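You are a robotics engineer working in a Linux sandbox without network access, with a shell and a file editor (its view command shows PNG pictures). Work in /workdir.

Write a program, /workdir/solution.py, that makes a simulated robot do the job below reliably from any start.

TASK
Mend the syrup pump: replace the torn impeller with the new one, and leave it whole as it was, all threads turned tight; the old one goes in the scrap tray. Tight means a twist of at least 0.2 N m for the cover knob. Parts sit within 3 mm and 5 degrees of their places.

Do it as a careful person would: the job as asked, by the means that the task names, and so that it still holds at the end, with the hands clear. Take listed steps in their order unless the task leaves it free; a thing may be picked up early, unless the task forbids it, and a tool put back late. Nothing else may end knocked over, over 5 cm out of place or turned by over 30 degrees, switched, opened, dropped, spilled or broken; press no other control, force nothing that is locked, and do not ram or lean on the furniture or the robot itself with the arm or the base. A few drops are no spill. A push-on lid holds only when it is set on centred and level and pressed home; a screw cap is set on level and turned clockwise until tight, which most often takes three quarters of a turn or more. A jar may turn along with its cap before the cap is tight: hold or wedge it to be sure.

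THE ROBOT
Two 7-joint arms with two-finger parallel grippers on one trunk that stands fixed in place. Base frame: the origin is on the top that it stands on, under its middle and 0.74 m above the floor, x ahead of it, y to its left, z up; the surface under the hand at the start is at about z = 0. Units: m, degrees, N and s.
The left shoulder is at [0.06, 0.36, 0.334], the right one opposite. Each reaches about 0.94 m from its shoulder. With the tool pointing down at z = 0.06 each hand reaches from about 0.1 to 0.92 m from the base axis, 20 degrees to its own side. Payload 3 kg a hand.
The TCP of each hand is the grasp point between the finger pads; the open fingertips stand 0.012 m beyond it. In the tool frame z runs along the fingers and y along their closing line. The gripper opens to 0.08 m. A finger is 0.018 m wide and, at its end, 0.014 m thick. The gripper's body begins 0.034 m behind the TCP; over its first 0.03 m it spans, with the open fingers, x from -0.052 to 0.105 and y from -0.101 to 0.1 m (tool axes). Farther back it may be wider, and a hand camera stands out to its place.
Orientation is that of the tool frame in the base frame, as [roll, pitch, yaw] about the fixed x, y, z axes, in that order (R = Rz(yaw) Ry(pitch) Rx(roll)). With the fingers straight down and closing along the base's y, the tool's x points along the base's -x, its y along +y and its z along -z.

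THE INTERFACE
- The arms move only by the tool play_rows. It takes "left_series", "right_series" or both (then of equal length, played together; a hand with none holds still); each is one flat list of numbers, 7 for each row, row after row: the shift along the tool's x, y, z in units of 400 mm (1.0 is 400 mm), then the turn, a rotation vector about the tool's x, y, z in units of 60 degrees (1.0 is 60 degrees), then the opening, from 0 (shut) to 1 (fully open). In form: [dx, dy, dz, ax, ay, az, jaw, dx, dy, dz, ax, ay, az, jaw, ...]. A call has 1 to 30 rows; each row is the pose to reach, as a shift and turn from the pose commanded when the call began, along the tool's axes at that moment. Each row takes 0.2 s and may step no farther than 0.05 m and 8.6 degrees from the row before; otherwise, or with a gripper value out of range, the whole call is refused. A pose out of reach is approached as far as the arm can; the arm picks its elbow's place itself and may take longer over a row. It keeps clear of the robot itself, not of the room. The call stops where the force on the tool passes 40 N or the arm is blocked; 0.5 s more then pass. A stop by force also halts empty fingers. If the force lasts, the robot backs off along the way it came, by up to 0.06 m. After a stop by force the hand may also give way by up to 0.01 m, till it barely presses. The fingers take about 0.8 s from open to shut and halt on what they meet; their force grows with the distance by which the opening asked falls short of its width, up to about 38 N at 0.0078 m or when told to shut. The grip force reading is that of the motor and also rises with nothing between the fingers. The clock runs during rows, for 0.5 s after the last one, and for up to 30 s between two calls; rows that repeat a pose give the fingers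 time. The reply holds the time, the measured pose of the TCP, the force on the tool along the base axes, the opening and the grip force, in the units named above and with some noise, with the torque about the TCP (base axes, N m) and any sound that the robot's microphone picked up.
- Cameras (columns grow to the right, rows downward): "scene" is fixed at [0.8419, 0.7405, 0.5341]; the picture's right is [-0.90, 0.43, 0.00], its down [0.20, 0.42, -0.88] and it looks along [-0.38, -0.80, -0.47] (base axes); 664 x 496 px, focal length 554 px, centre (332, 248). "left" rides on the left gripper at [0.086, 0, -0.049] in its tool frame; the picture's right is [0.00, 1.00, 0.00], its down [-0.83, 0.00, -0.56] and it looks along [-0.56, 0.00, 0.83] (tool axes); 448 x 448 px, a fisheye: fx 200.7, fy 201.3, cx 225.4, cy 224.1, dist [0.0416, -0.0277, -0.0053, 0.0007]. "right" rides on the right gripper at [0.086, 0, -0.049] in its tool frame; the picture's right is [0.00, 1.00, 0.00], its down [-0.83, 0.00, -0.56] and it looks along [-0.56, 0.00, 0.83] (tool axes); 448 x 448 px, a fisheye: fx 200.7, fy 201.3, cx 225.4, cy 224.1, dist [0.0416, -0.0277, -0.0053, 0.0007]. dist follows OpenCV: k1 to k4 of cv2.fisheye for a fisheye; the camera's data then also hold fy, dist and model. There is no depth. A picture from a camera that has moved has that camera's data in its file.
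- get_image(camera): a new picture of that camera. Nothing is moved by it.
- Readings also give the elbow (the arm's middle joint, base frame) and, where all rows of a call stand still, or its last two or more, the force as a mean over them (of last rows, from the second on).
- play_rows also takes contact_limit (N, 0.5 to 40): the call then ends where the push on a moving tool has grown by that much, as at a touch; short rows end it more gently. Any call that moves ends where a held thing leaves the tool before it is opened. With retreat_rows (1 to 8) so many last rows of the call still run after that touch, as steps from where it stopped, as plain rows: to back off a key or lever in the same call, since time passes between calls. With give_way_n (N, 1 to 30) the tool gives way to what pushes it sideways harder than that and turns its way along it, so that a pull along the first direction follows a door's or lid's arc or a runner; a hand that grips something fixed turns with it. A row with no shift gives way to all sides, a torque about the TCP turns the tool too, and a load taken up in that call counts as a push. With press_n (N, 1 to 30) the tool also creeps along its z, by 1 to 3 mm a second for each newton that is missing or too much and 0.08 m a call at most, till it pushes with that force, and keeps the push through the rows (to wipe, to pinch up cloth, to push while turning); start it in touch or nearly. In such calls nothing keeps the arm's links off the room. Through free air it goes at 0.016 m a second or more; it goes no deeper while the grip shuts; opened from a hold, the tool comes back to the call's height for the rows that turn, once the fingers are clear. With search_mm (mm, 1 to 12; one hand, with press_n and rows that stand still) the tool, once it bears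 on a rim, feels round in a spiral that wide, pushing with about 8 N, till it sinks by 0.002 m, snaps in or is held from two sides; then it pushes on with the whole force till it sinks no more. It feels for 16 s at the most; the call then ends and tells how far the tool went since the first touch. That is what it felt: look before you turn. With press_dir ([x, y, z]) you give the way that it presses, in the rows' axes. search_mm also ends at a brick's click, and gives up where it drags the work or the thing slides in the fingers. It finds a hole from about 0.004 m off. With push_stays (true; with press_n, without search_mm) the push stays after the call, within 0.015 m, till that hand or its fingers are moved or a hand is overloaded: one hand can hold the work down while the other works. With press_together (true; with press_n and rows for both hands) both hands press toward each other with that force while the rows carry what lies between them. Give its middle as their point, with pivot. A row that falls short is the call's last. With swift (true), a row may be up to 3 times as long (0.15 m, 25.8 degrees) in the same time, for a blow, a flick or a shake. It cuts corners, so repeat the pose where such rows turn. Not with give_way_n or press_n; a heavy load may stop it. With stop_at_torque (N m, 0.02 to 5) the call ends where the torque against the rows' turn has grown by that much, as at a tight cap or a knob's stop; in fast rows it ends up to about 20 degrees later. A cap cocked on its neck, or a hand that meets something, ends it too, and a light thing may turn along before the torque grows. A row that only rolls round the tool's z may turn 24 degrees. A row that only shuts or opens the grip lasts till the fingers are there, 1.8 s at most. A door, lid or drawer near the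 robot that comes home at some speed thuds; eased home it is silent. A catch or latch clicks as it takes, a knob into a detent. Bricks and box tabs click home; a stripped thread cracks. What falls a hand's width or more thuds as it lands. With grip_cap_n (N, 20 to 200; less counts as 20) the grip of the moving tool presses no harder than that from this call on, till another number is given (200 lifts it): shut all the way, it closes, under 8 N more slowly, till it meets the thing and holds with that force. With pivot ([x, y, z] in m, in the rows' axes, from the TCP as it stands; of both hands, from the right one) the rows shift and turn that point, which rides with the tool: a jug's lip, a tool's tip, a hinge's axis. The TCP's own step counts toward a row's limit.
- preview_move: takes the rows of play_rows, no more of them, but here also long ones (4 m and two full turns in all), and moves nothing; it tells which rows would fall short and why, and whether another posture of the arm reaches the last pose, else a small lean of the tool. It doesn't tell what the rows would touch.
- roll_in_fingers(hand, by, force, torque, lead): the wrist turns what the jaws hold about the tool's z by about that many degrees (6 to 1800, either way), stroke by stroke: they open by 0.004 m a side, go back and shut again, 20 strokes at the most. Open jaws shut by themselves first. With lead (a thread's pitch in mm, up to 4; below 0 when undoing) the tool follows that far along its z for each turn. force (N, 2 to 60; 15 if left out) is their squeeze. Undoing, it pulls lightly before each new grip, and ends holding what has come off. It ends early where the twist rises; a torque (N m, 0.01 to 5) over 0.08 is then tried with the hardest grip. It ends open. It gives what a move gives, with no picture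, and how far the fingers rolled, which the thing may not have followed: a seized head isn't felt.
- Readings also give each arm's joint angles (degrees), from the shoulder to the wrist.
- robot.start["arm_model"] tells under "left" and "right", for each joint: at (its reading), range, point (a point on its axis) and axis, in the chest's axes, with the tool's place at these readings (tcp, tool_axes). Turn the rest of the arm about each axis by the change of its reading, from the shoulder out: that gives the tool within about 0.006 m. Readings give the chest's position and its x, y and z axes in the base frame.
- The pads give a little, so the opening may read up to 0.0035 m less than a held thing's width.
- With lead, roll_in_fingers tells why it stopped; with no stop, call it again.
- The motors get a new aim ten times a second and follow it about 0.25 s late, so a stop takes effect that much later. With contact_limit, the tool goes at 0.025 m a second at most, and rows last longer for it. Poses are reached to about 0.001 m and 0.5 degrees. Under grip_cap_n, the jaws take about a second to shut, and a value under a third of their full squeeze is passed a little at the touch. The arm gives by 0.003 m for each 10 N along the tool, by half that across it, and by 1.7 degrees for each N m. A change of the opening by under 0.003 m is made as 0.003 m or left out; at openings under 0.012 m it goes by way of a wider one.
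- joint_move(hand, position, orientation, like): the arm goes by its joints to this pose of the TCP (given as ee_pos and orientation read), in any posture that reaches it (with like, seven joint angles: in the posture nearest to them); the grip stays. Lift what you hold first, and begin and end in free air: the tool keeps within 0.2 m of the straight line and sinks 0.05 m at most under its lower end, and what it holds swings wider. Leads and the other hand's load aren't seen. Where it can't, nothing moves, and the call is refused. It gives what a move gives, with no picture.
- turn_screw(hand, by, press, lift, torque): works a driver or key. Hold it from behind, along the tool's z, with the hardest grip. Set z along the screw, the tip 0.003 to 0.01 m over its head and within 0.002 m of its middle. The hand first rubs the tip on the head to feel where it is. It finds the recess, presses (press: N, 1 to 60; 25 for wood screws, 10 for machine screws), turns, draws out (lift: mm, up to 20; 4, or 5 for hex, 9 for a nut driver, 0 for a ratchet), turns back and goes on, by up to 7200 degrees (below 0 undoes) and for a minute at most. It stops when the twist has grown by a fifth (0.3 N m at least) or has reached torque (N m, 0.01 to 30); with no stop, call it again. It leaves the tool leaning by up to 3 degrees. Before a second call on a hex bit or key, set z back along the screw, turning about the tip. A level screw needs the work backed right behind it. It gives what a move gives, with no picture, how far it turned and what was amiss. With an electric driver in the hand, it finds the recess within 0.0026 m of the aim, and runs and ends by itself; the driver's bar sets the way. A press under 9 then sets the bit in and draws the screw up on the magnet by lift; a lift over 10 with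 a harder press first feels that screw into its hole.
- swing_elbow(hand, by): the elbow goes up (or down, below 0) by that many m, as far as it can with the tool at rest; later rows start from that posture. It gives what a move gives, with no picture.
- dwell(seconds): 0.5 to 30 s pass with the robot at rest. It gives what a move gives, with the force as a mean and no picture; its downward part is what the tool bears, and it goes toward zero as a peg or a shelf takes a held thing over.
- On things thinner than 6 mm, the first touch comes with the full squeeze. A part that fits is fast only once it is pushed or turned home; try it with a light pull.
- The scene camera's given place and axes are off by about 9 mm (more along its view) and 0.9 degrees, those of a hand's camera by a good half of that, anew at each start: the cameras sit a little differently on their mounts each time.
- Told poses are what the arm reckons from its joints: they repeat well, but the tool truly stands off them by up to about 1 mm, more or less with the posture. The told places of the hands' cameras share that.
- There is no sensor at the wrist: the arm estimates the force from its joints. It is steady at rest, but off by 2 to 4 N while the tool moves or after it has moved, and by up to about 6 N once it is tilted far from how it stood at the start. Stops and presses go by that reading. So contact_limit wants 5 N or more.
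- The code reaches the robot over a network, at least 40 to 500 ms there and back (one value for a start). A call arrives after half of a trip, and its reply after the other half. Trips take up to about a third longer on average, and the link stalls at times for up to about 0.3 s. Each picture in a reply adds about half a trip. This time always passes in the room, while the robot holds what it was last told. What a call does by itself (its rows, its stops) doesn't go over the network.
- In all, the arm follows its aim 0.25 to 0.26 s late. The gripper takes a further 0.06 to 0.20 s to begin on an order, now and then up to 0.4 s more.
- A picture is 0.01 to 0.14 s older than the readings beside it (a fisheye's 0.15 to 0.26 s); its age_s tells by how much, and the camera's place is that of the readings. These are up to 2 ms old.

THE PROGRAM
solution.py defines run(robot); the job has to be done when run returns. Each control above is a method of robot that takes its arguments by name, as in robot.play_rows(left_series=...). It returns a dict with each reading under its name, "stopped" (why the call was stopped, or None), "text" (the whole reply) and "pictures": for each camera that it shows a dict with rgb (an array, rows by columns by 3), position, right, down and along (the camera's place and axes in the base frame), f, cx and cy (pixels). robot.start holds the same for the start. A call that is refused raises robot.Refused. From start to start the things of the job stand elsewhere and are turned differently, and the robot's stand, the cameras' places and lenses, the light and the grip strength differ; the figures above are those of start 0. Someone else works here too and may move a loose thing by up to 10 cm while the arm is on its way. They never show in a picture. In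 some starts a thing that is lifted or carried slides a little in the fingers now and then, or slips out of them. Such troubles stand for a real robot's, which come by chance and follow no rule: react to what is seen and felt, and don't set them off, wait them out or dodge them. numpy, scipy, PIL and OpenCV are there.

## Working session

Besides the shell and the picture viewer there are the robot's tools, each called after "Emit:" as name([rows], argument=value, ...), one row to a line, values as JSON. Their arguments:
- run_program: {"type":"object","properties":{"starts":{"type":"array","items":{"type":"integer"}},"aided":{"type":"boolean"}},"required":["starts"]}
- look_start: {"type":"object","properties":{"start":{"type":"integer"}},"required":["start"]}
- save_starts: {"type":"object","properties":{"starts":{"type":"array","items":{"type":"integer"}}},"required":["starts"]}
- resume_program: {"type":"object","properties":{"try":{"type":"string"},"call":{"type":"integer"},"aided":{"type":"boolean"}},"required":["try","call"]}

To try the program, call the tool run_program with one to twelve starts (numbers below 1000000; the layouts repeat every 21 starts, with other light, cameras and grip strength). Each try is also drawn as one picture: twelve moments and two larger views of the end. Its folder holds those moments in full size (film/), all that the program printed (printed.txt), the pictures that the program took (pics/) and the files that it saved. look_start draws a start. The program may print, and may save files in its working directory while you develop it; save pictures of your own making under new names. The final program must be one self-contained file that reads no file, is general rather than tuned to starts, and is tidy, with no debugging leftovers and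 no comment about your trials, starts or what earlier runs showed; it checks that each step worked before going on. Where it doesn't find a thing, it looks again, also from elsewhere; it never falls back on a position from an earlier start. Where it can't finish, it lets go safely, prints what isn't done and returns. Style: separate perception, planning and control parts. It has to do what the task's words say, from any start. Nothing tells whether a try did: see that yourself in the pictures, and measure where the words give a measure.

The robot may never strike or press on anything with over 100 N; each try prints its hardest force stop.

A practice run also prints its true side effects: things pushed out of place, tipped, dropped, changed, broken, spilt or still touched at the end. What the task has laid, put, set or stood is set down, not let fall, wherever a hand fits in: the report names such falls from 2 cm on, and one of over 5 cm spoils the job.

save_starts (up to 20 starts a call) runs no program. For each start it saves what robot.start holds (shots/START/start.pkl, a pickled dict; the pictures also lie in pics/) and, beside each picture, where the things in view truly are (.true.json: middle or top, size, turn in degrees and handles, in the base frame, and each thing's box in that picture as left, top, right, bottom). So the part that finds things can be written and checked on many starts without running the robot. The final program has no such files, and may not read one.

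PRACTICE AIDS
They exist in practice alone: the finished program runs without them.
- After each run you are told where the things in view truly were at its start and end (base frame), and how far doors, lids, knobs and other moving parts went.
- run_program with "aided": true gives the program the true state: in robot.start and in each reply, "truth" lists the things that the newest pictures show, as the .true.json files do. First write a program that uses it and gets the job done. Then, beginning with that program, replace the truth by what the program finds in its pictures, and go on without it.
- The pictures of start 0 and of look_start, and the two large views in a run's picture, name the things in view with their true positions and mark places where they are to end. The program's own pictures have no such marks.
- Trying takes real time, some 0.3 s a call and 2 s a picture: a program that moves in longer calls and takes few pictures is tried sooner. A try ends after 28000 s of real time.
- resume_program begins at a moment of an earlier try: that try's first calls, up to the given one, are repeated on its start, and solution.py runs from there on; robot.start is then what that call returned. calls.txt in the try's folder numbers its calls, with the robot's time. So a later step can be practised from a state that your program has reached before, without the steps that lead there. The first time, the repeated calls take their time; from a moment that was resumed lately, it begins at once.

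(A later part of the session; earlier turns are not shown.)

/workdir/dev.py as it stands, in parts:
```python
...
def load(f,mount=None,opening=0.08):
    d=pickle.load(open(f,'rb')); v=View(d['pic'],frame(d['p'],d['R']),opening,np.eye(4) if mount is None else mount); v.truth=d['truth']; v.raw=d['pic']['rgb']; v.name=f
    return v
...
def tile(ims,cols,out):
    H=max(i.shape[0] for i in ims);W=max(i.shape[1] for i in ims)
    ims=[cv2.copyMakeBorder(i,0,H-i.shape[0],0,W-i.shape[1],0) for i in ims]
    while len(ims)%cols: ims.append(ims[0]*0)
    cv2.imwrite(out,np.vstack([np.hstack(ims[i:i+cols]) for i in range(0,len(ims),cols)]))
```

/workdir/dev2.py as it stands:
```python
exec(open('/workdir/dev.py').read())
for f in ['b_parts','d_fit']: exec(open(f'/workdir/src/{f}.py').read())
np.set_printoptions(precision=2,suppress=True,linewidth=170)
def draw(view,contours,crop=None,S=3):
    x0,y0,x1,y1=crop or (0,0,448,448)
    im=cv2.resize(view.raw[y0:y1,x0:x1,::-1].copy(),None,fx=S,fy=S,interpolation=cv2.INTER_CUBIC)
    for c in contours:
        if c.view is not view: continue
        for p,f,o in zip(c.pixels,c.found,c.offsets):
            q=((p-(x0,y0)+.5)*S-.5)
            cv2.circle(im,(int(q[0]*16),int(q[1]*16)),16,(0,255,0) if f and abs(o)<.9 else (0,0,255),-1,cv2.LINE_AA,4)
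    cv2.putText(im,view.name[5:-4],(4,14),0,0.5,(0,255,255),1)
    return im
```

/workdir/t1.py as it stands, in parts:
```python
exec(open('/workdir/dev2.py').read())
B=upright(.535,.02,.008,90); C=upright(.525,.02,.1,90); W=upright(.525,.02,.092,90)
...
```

View /workdir/v/a.png

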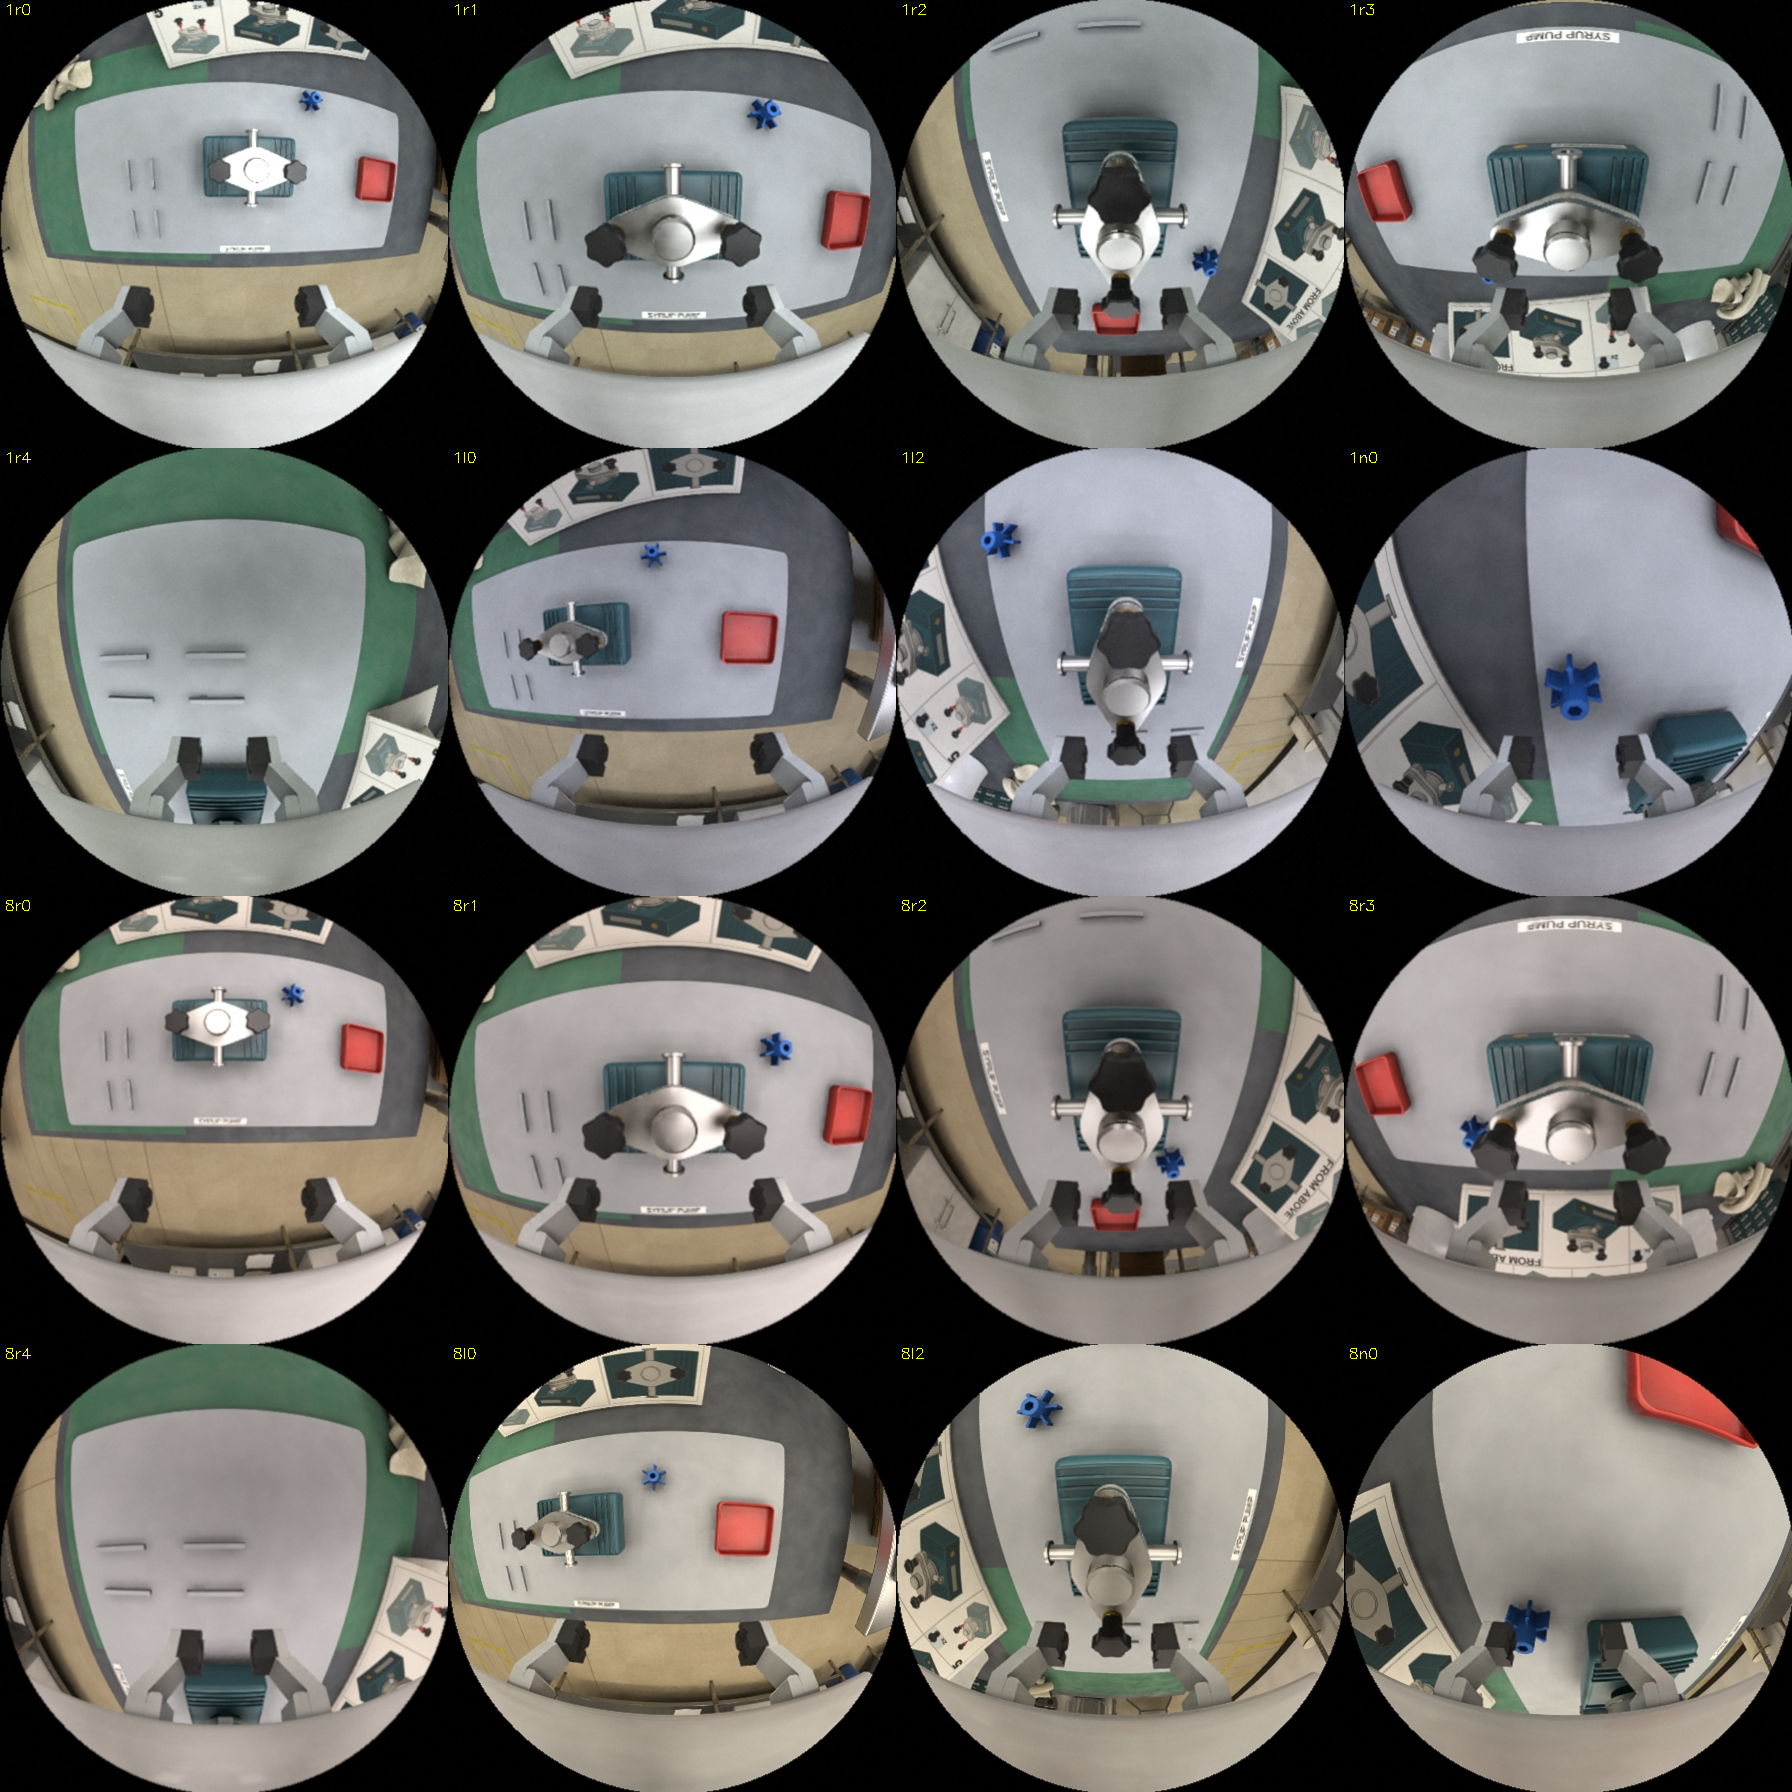

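View /workdir/start0/pics/000_scene.png

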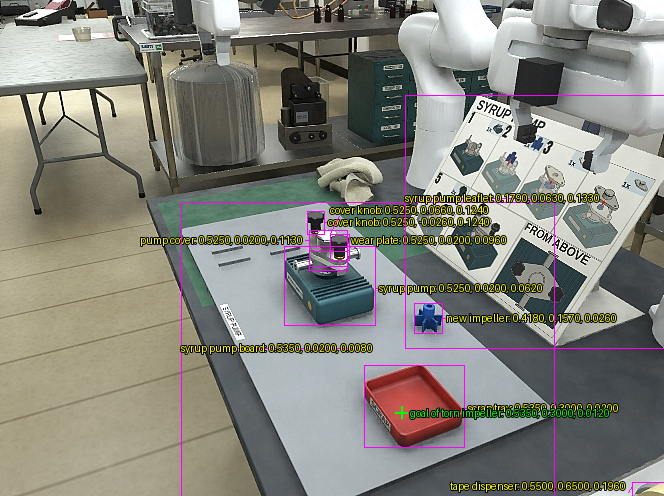

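```bash
cd /workdir && cat > t2.py <<'E'
exec(open('/workdir/dev2.py').read())
ims=[]
for f in sorted(glob.glob('runs/006_start0/*.pkl'))+sorted(glob.glob('runs/008_start0/*.pkl'))+sorted(glob.glob('runs/009_start0/*.pkl'))+sorted(glob.glob('runs/005_start0/*.pkl')):
    v=load(f); im=cv2.resize(v.raw[:,:,::-1].copy(),None,fx=.55,fy=.55,interpolation=cv2.INTER_AREA); cv2.putText(im,f[7]+f[-6:-4],(4,14),0,0.5,(0,255,255),1); ims.append(im)
tile(ims,8,'v/a.png')
E
python3 t2.py
```

```text
Traceback (most recent call last):
  File "/workdir/t2.py", line 4, in <module>
    v=load(f); im=cv2.resize(v.raw[:,:,::-1].copy(),None,fx=.55,fy=.55,interpolation=cv2.INTER_AREA); cv2.putText(im,f[7]+f[-6:-4],(4,14),0,0.5,(0,255,255),1); ims.append(im)
  File "<string>", line 6, in load
  File "<string>", line 11, in __init__
KeyError: 'dist'
```

View /workdir/v/a.png

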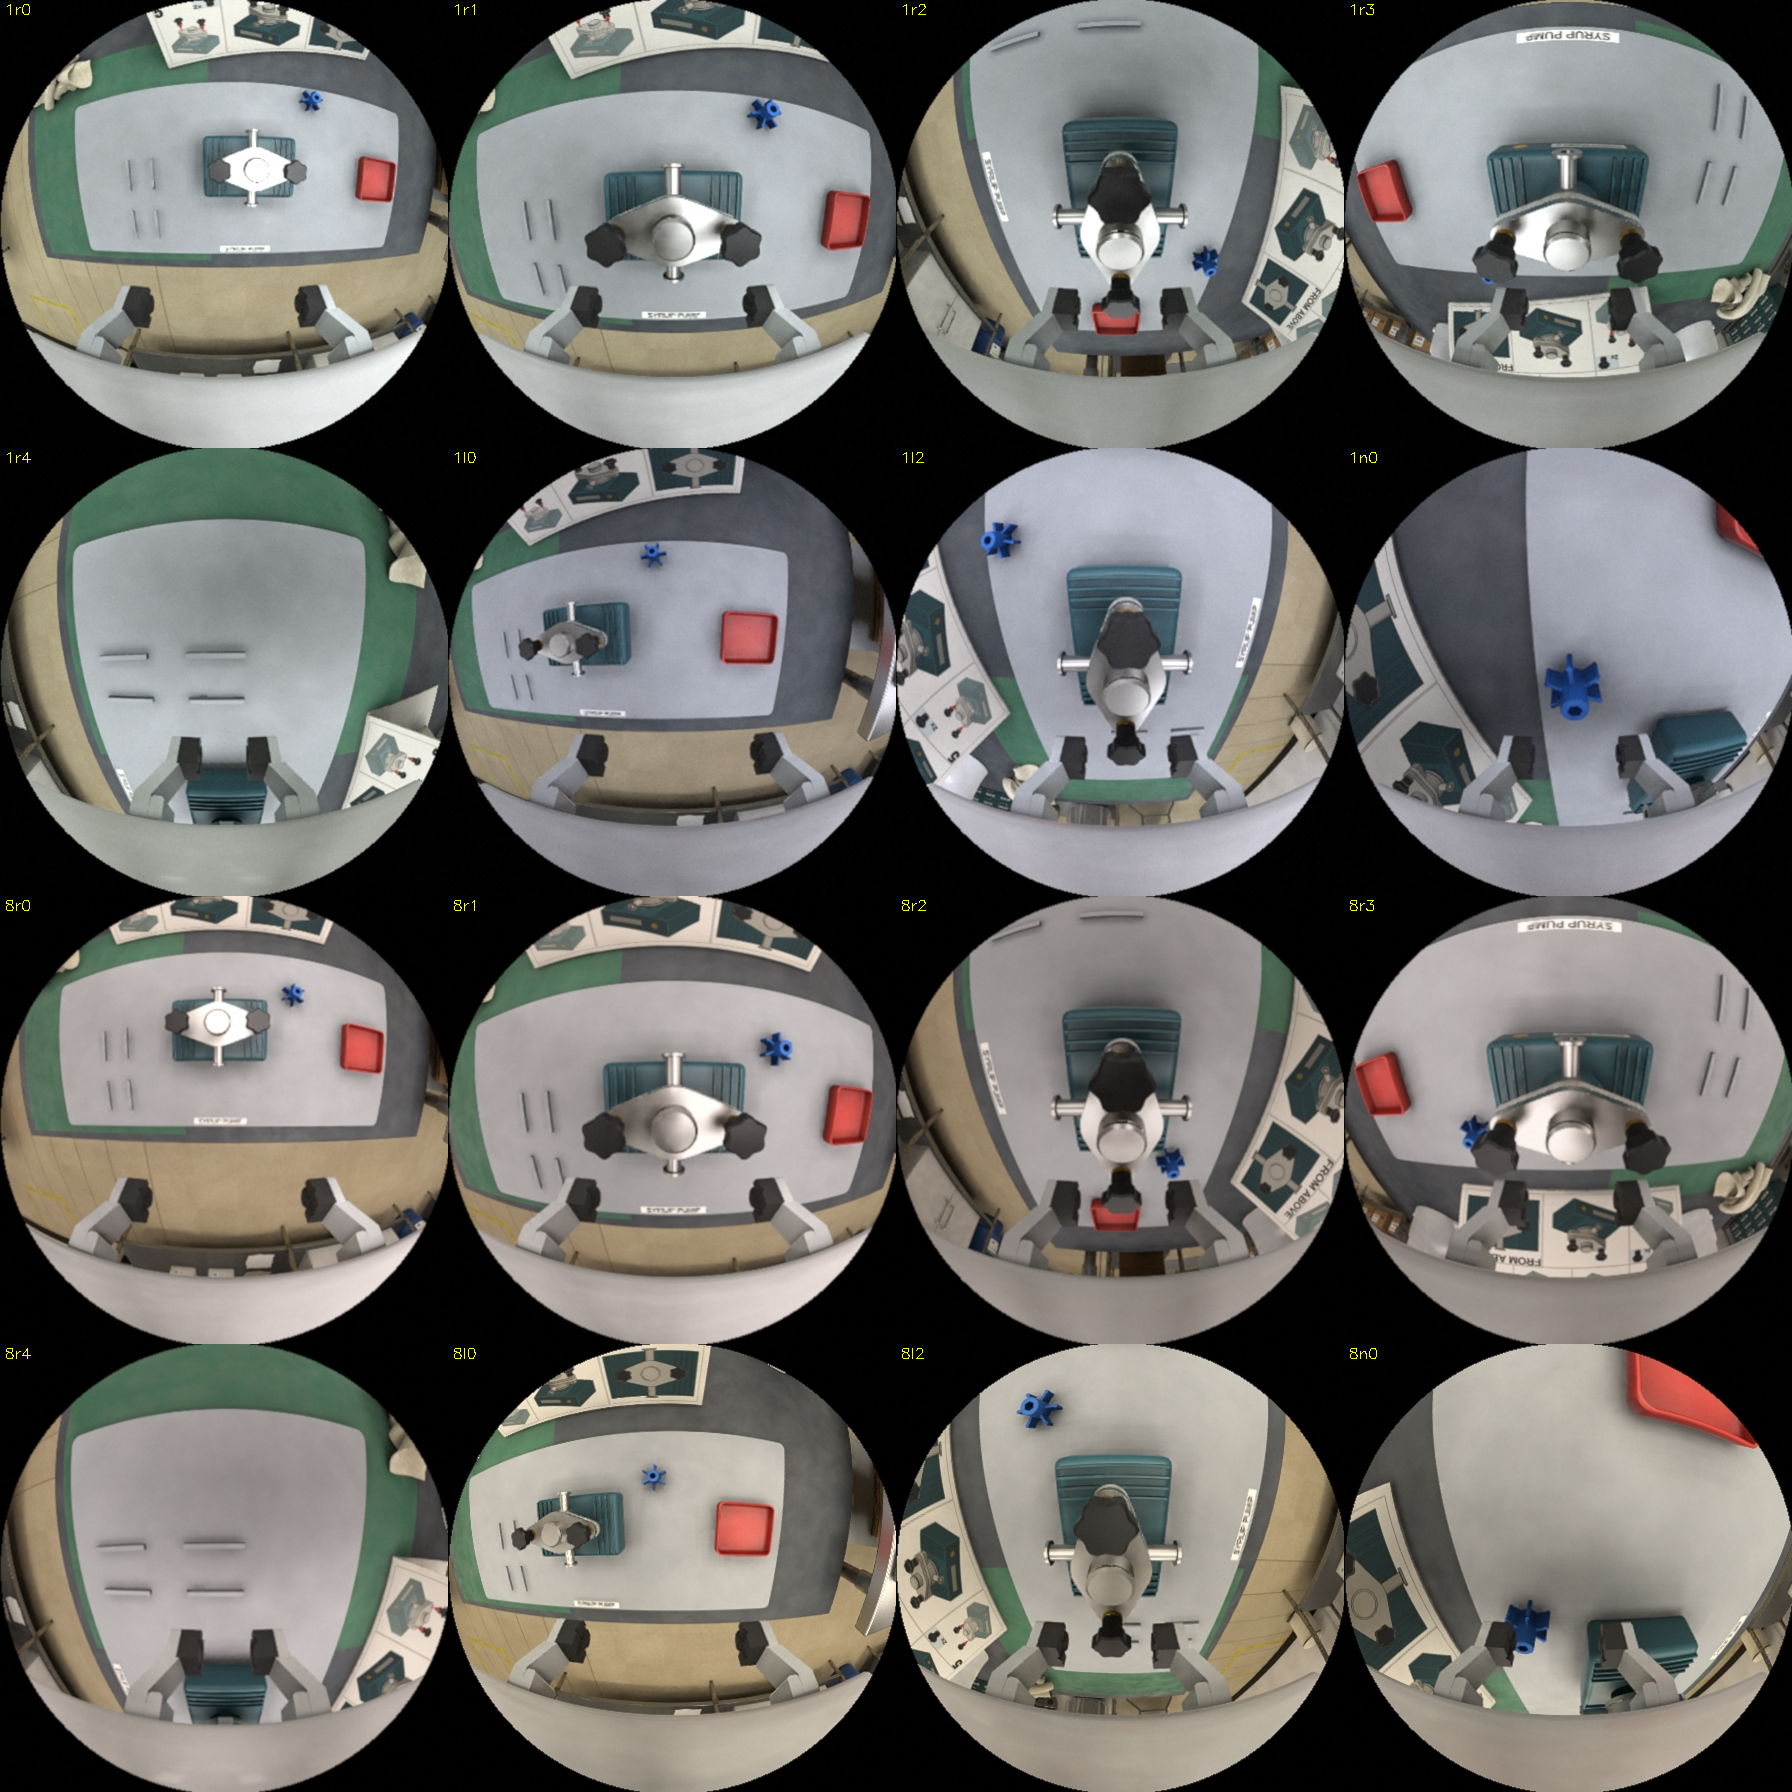

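```bash
cd /workdir && cat > t2.py <<'E'
exec(open('/workdir/dev2.py').read())
ims=[]
for f in sorted(glob.glob('runs/006_start0/*.pkl'))+sorted(glob.glob('runs/008_start0/*.pkl'))+sorted(glob.glob('runs/009_start0/*.pkl'))+sorted(glob.glob('runs/005_start0/*.pkl')):
    try: v=load(f)
    except KeyError: continue
    im=cv2.resize(v.raw[:,:,::-1].copy(),None,fx=.5,fy=.5,interpolation=cv2.INTER_AREA); cv2.putText(im,f[7]+f[-6:-4],(4,14),0,0.5,(0,255,255),1); ims.append(im)
tile(ims,8,'v/a.png')
E
python3 t2.py
```

```text
(no output)
```

View /workdir/v/a.png

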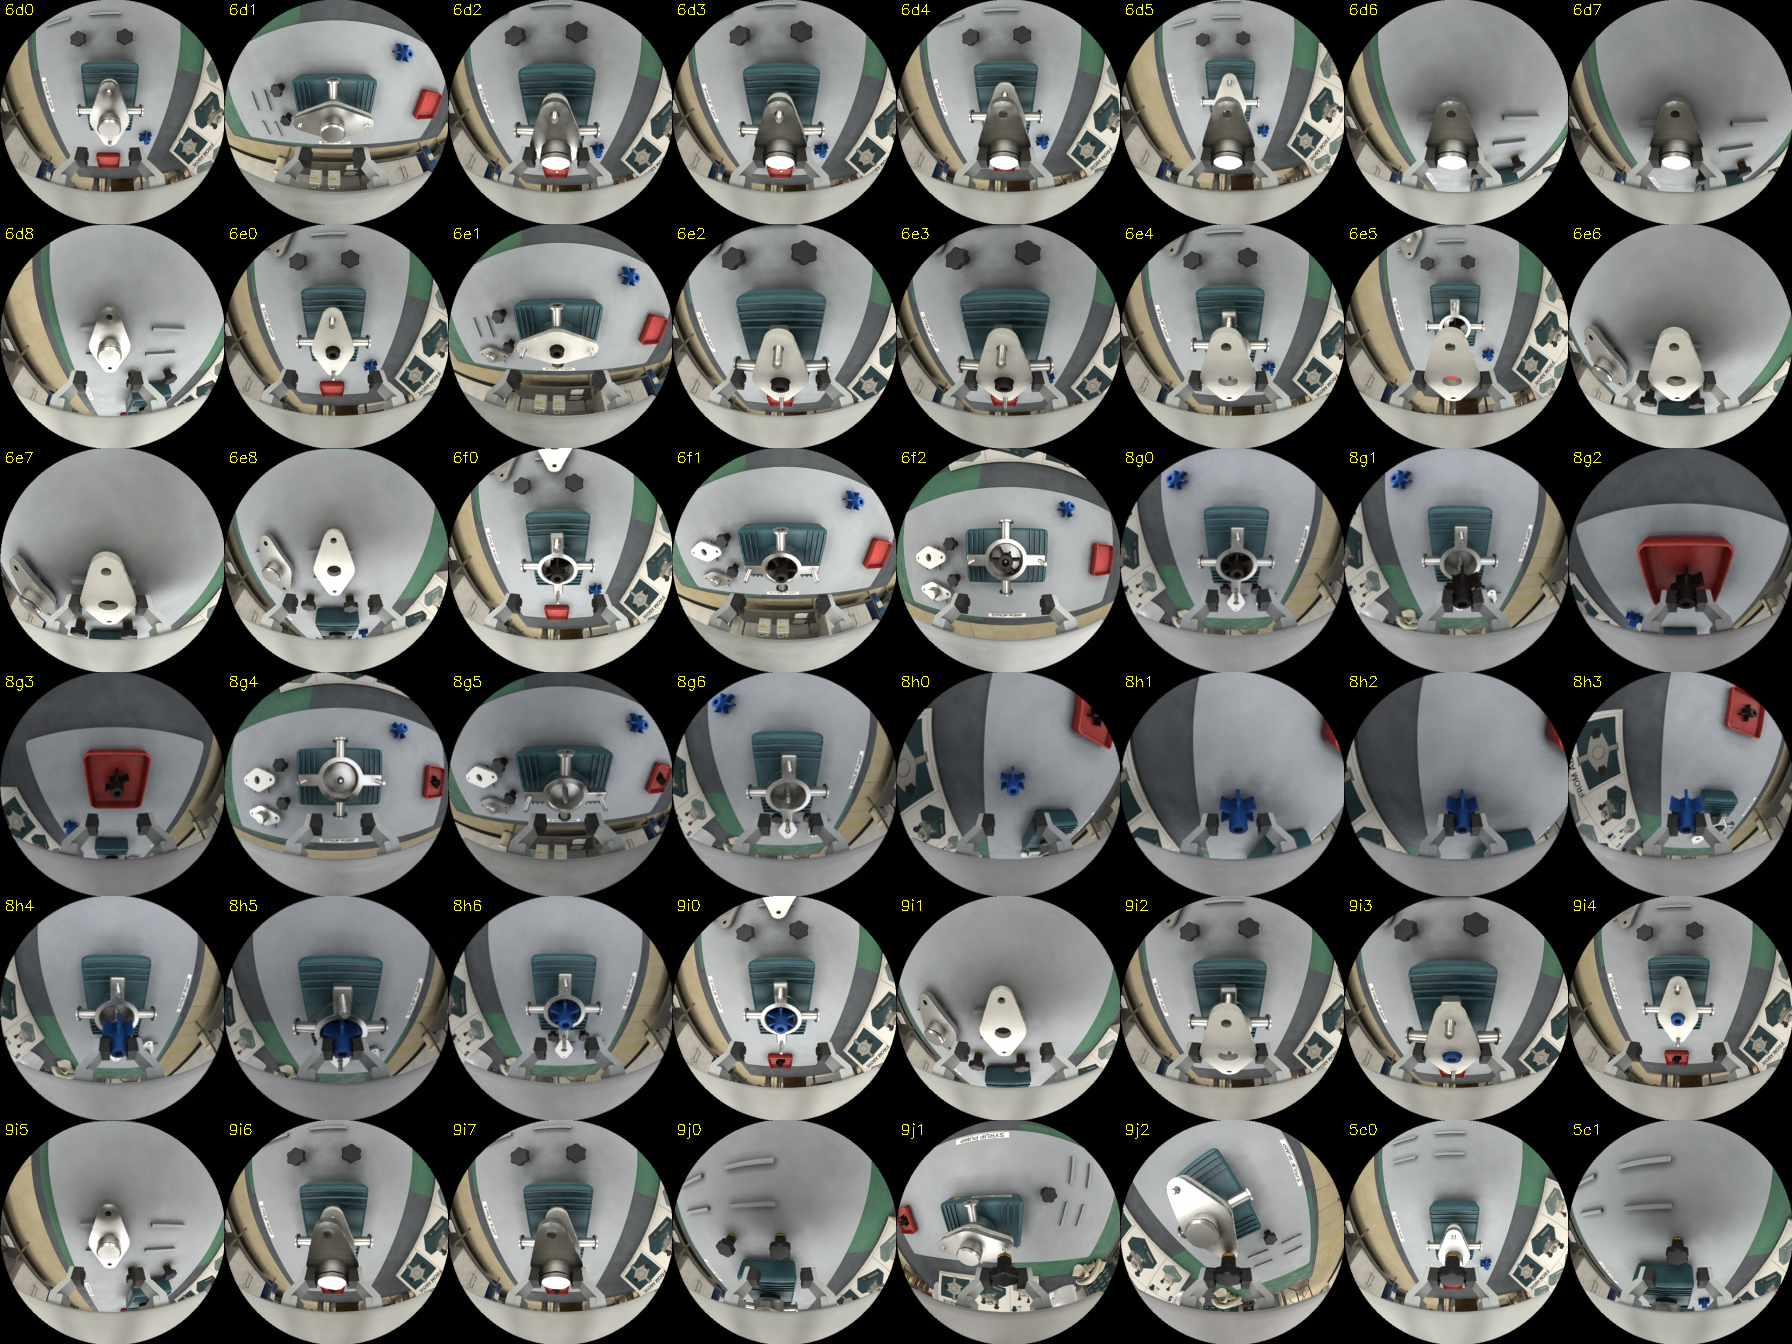

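```bash
cd /workdir && cat > t2.py <<'E'
exec(open('/workdir/dev2.py').read())
def z(f,c,S=4):
    v=load('runs/'+f+'.pkl'); x0,y0,x1,y1=c
    im=cv2.resize(v.raw[y0:y1,x0:x1,::-1].copy(),None,fx=S,fy=S,interpolation=cv2.INTER_CUBIC)
    return (255*(im/255.)**0.7).astype(np.uint8)
tile([z('011_start1/r3',(120,130,340,330)),z('011_start1/r2',(120,110,340,330)),z('008_start0/g5',(120,130,340,330)),z('009_start0/j0',(120,200,340,400))],2,'v/a.png')
E
python3 t2.py
```

```text
(no output)
```

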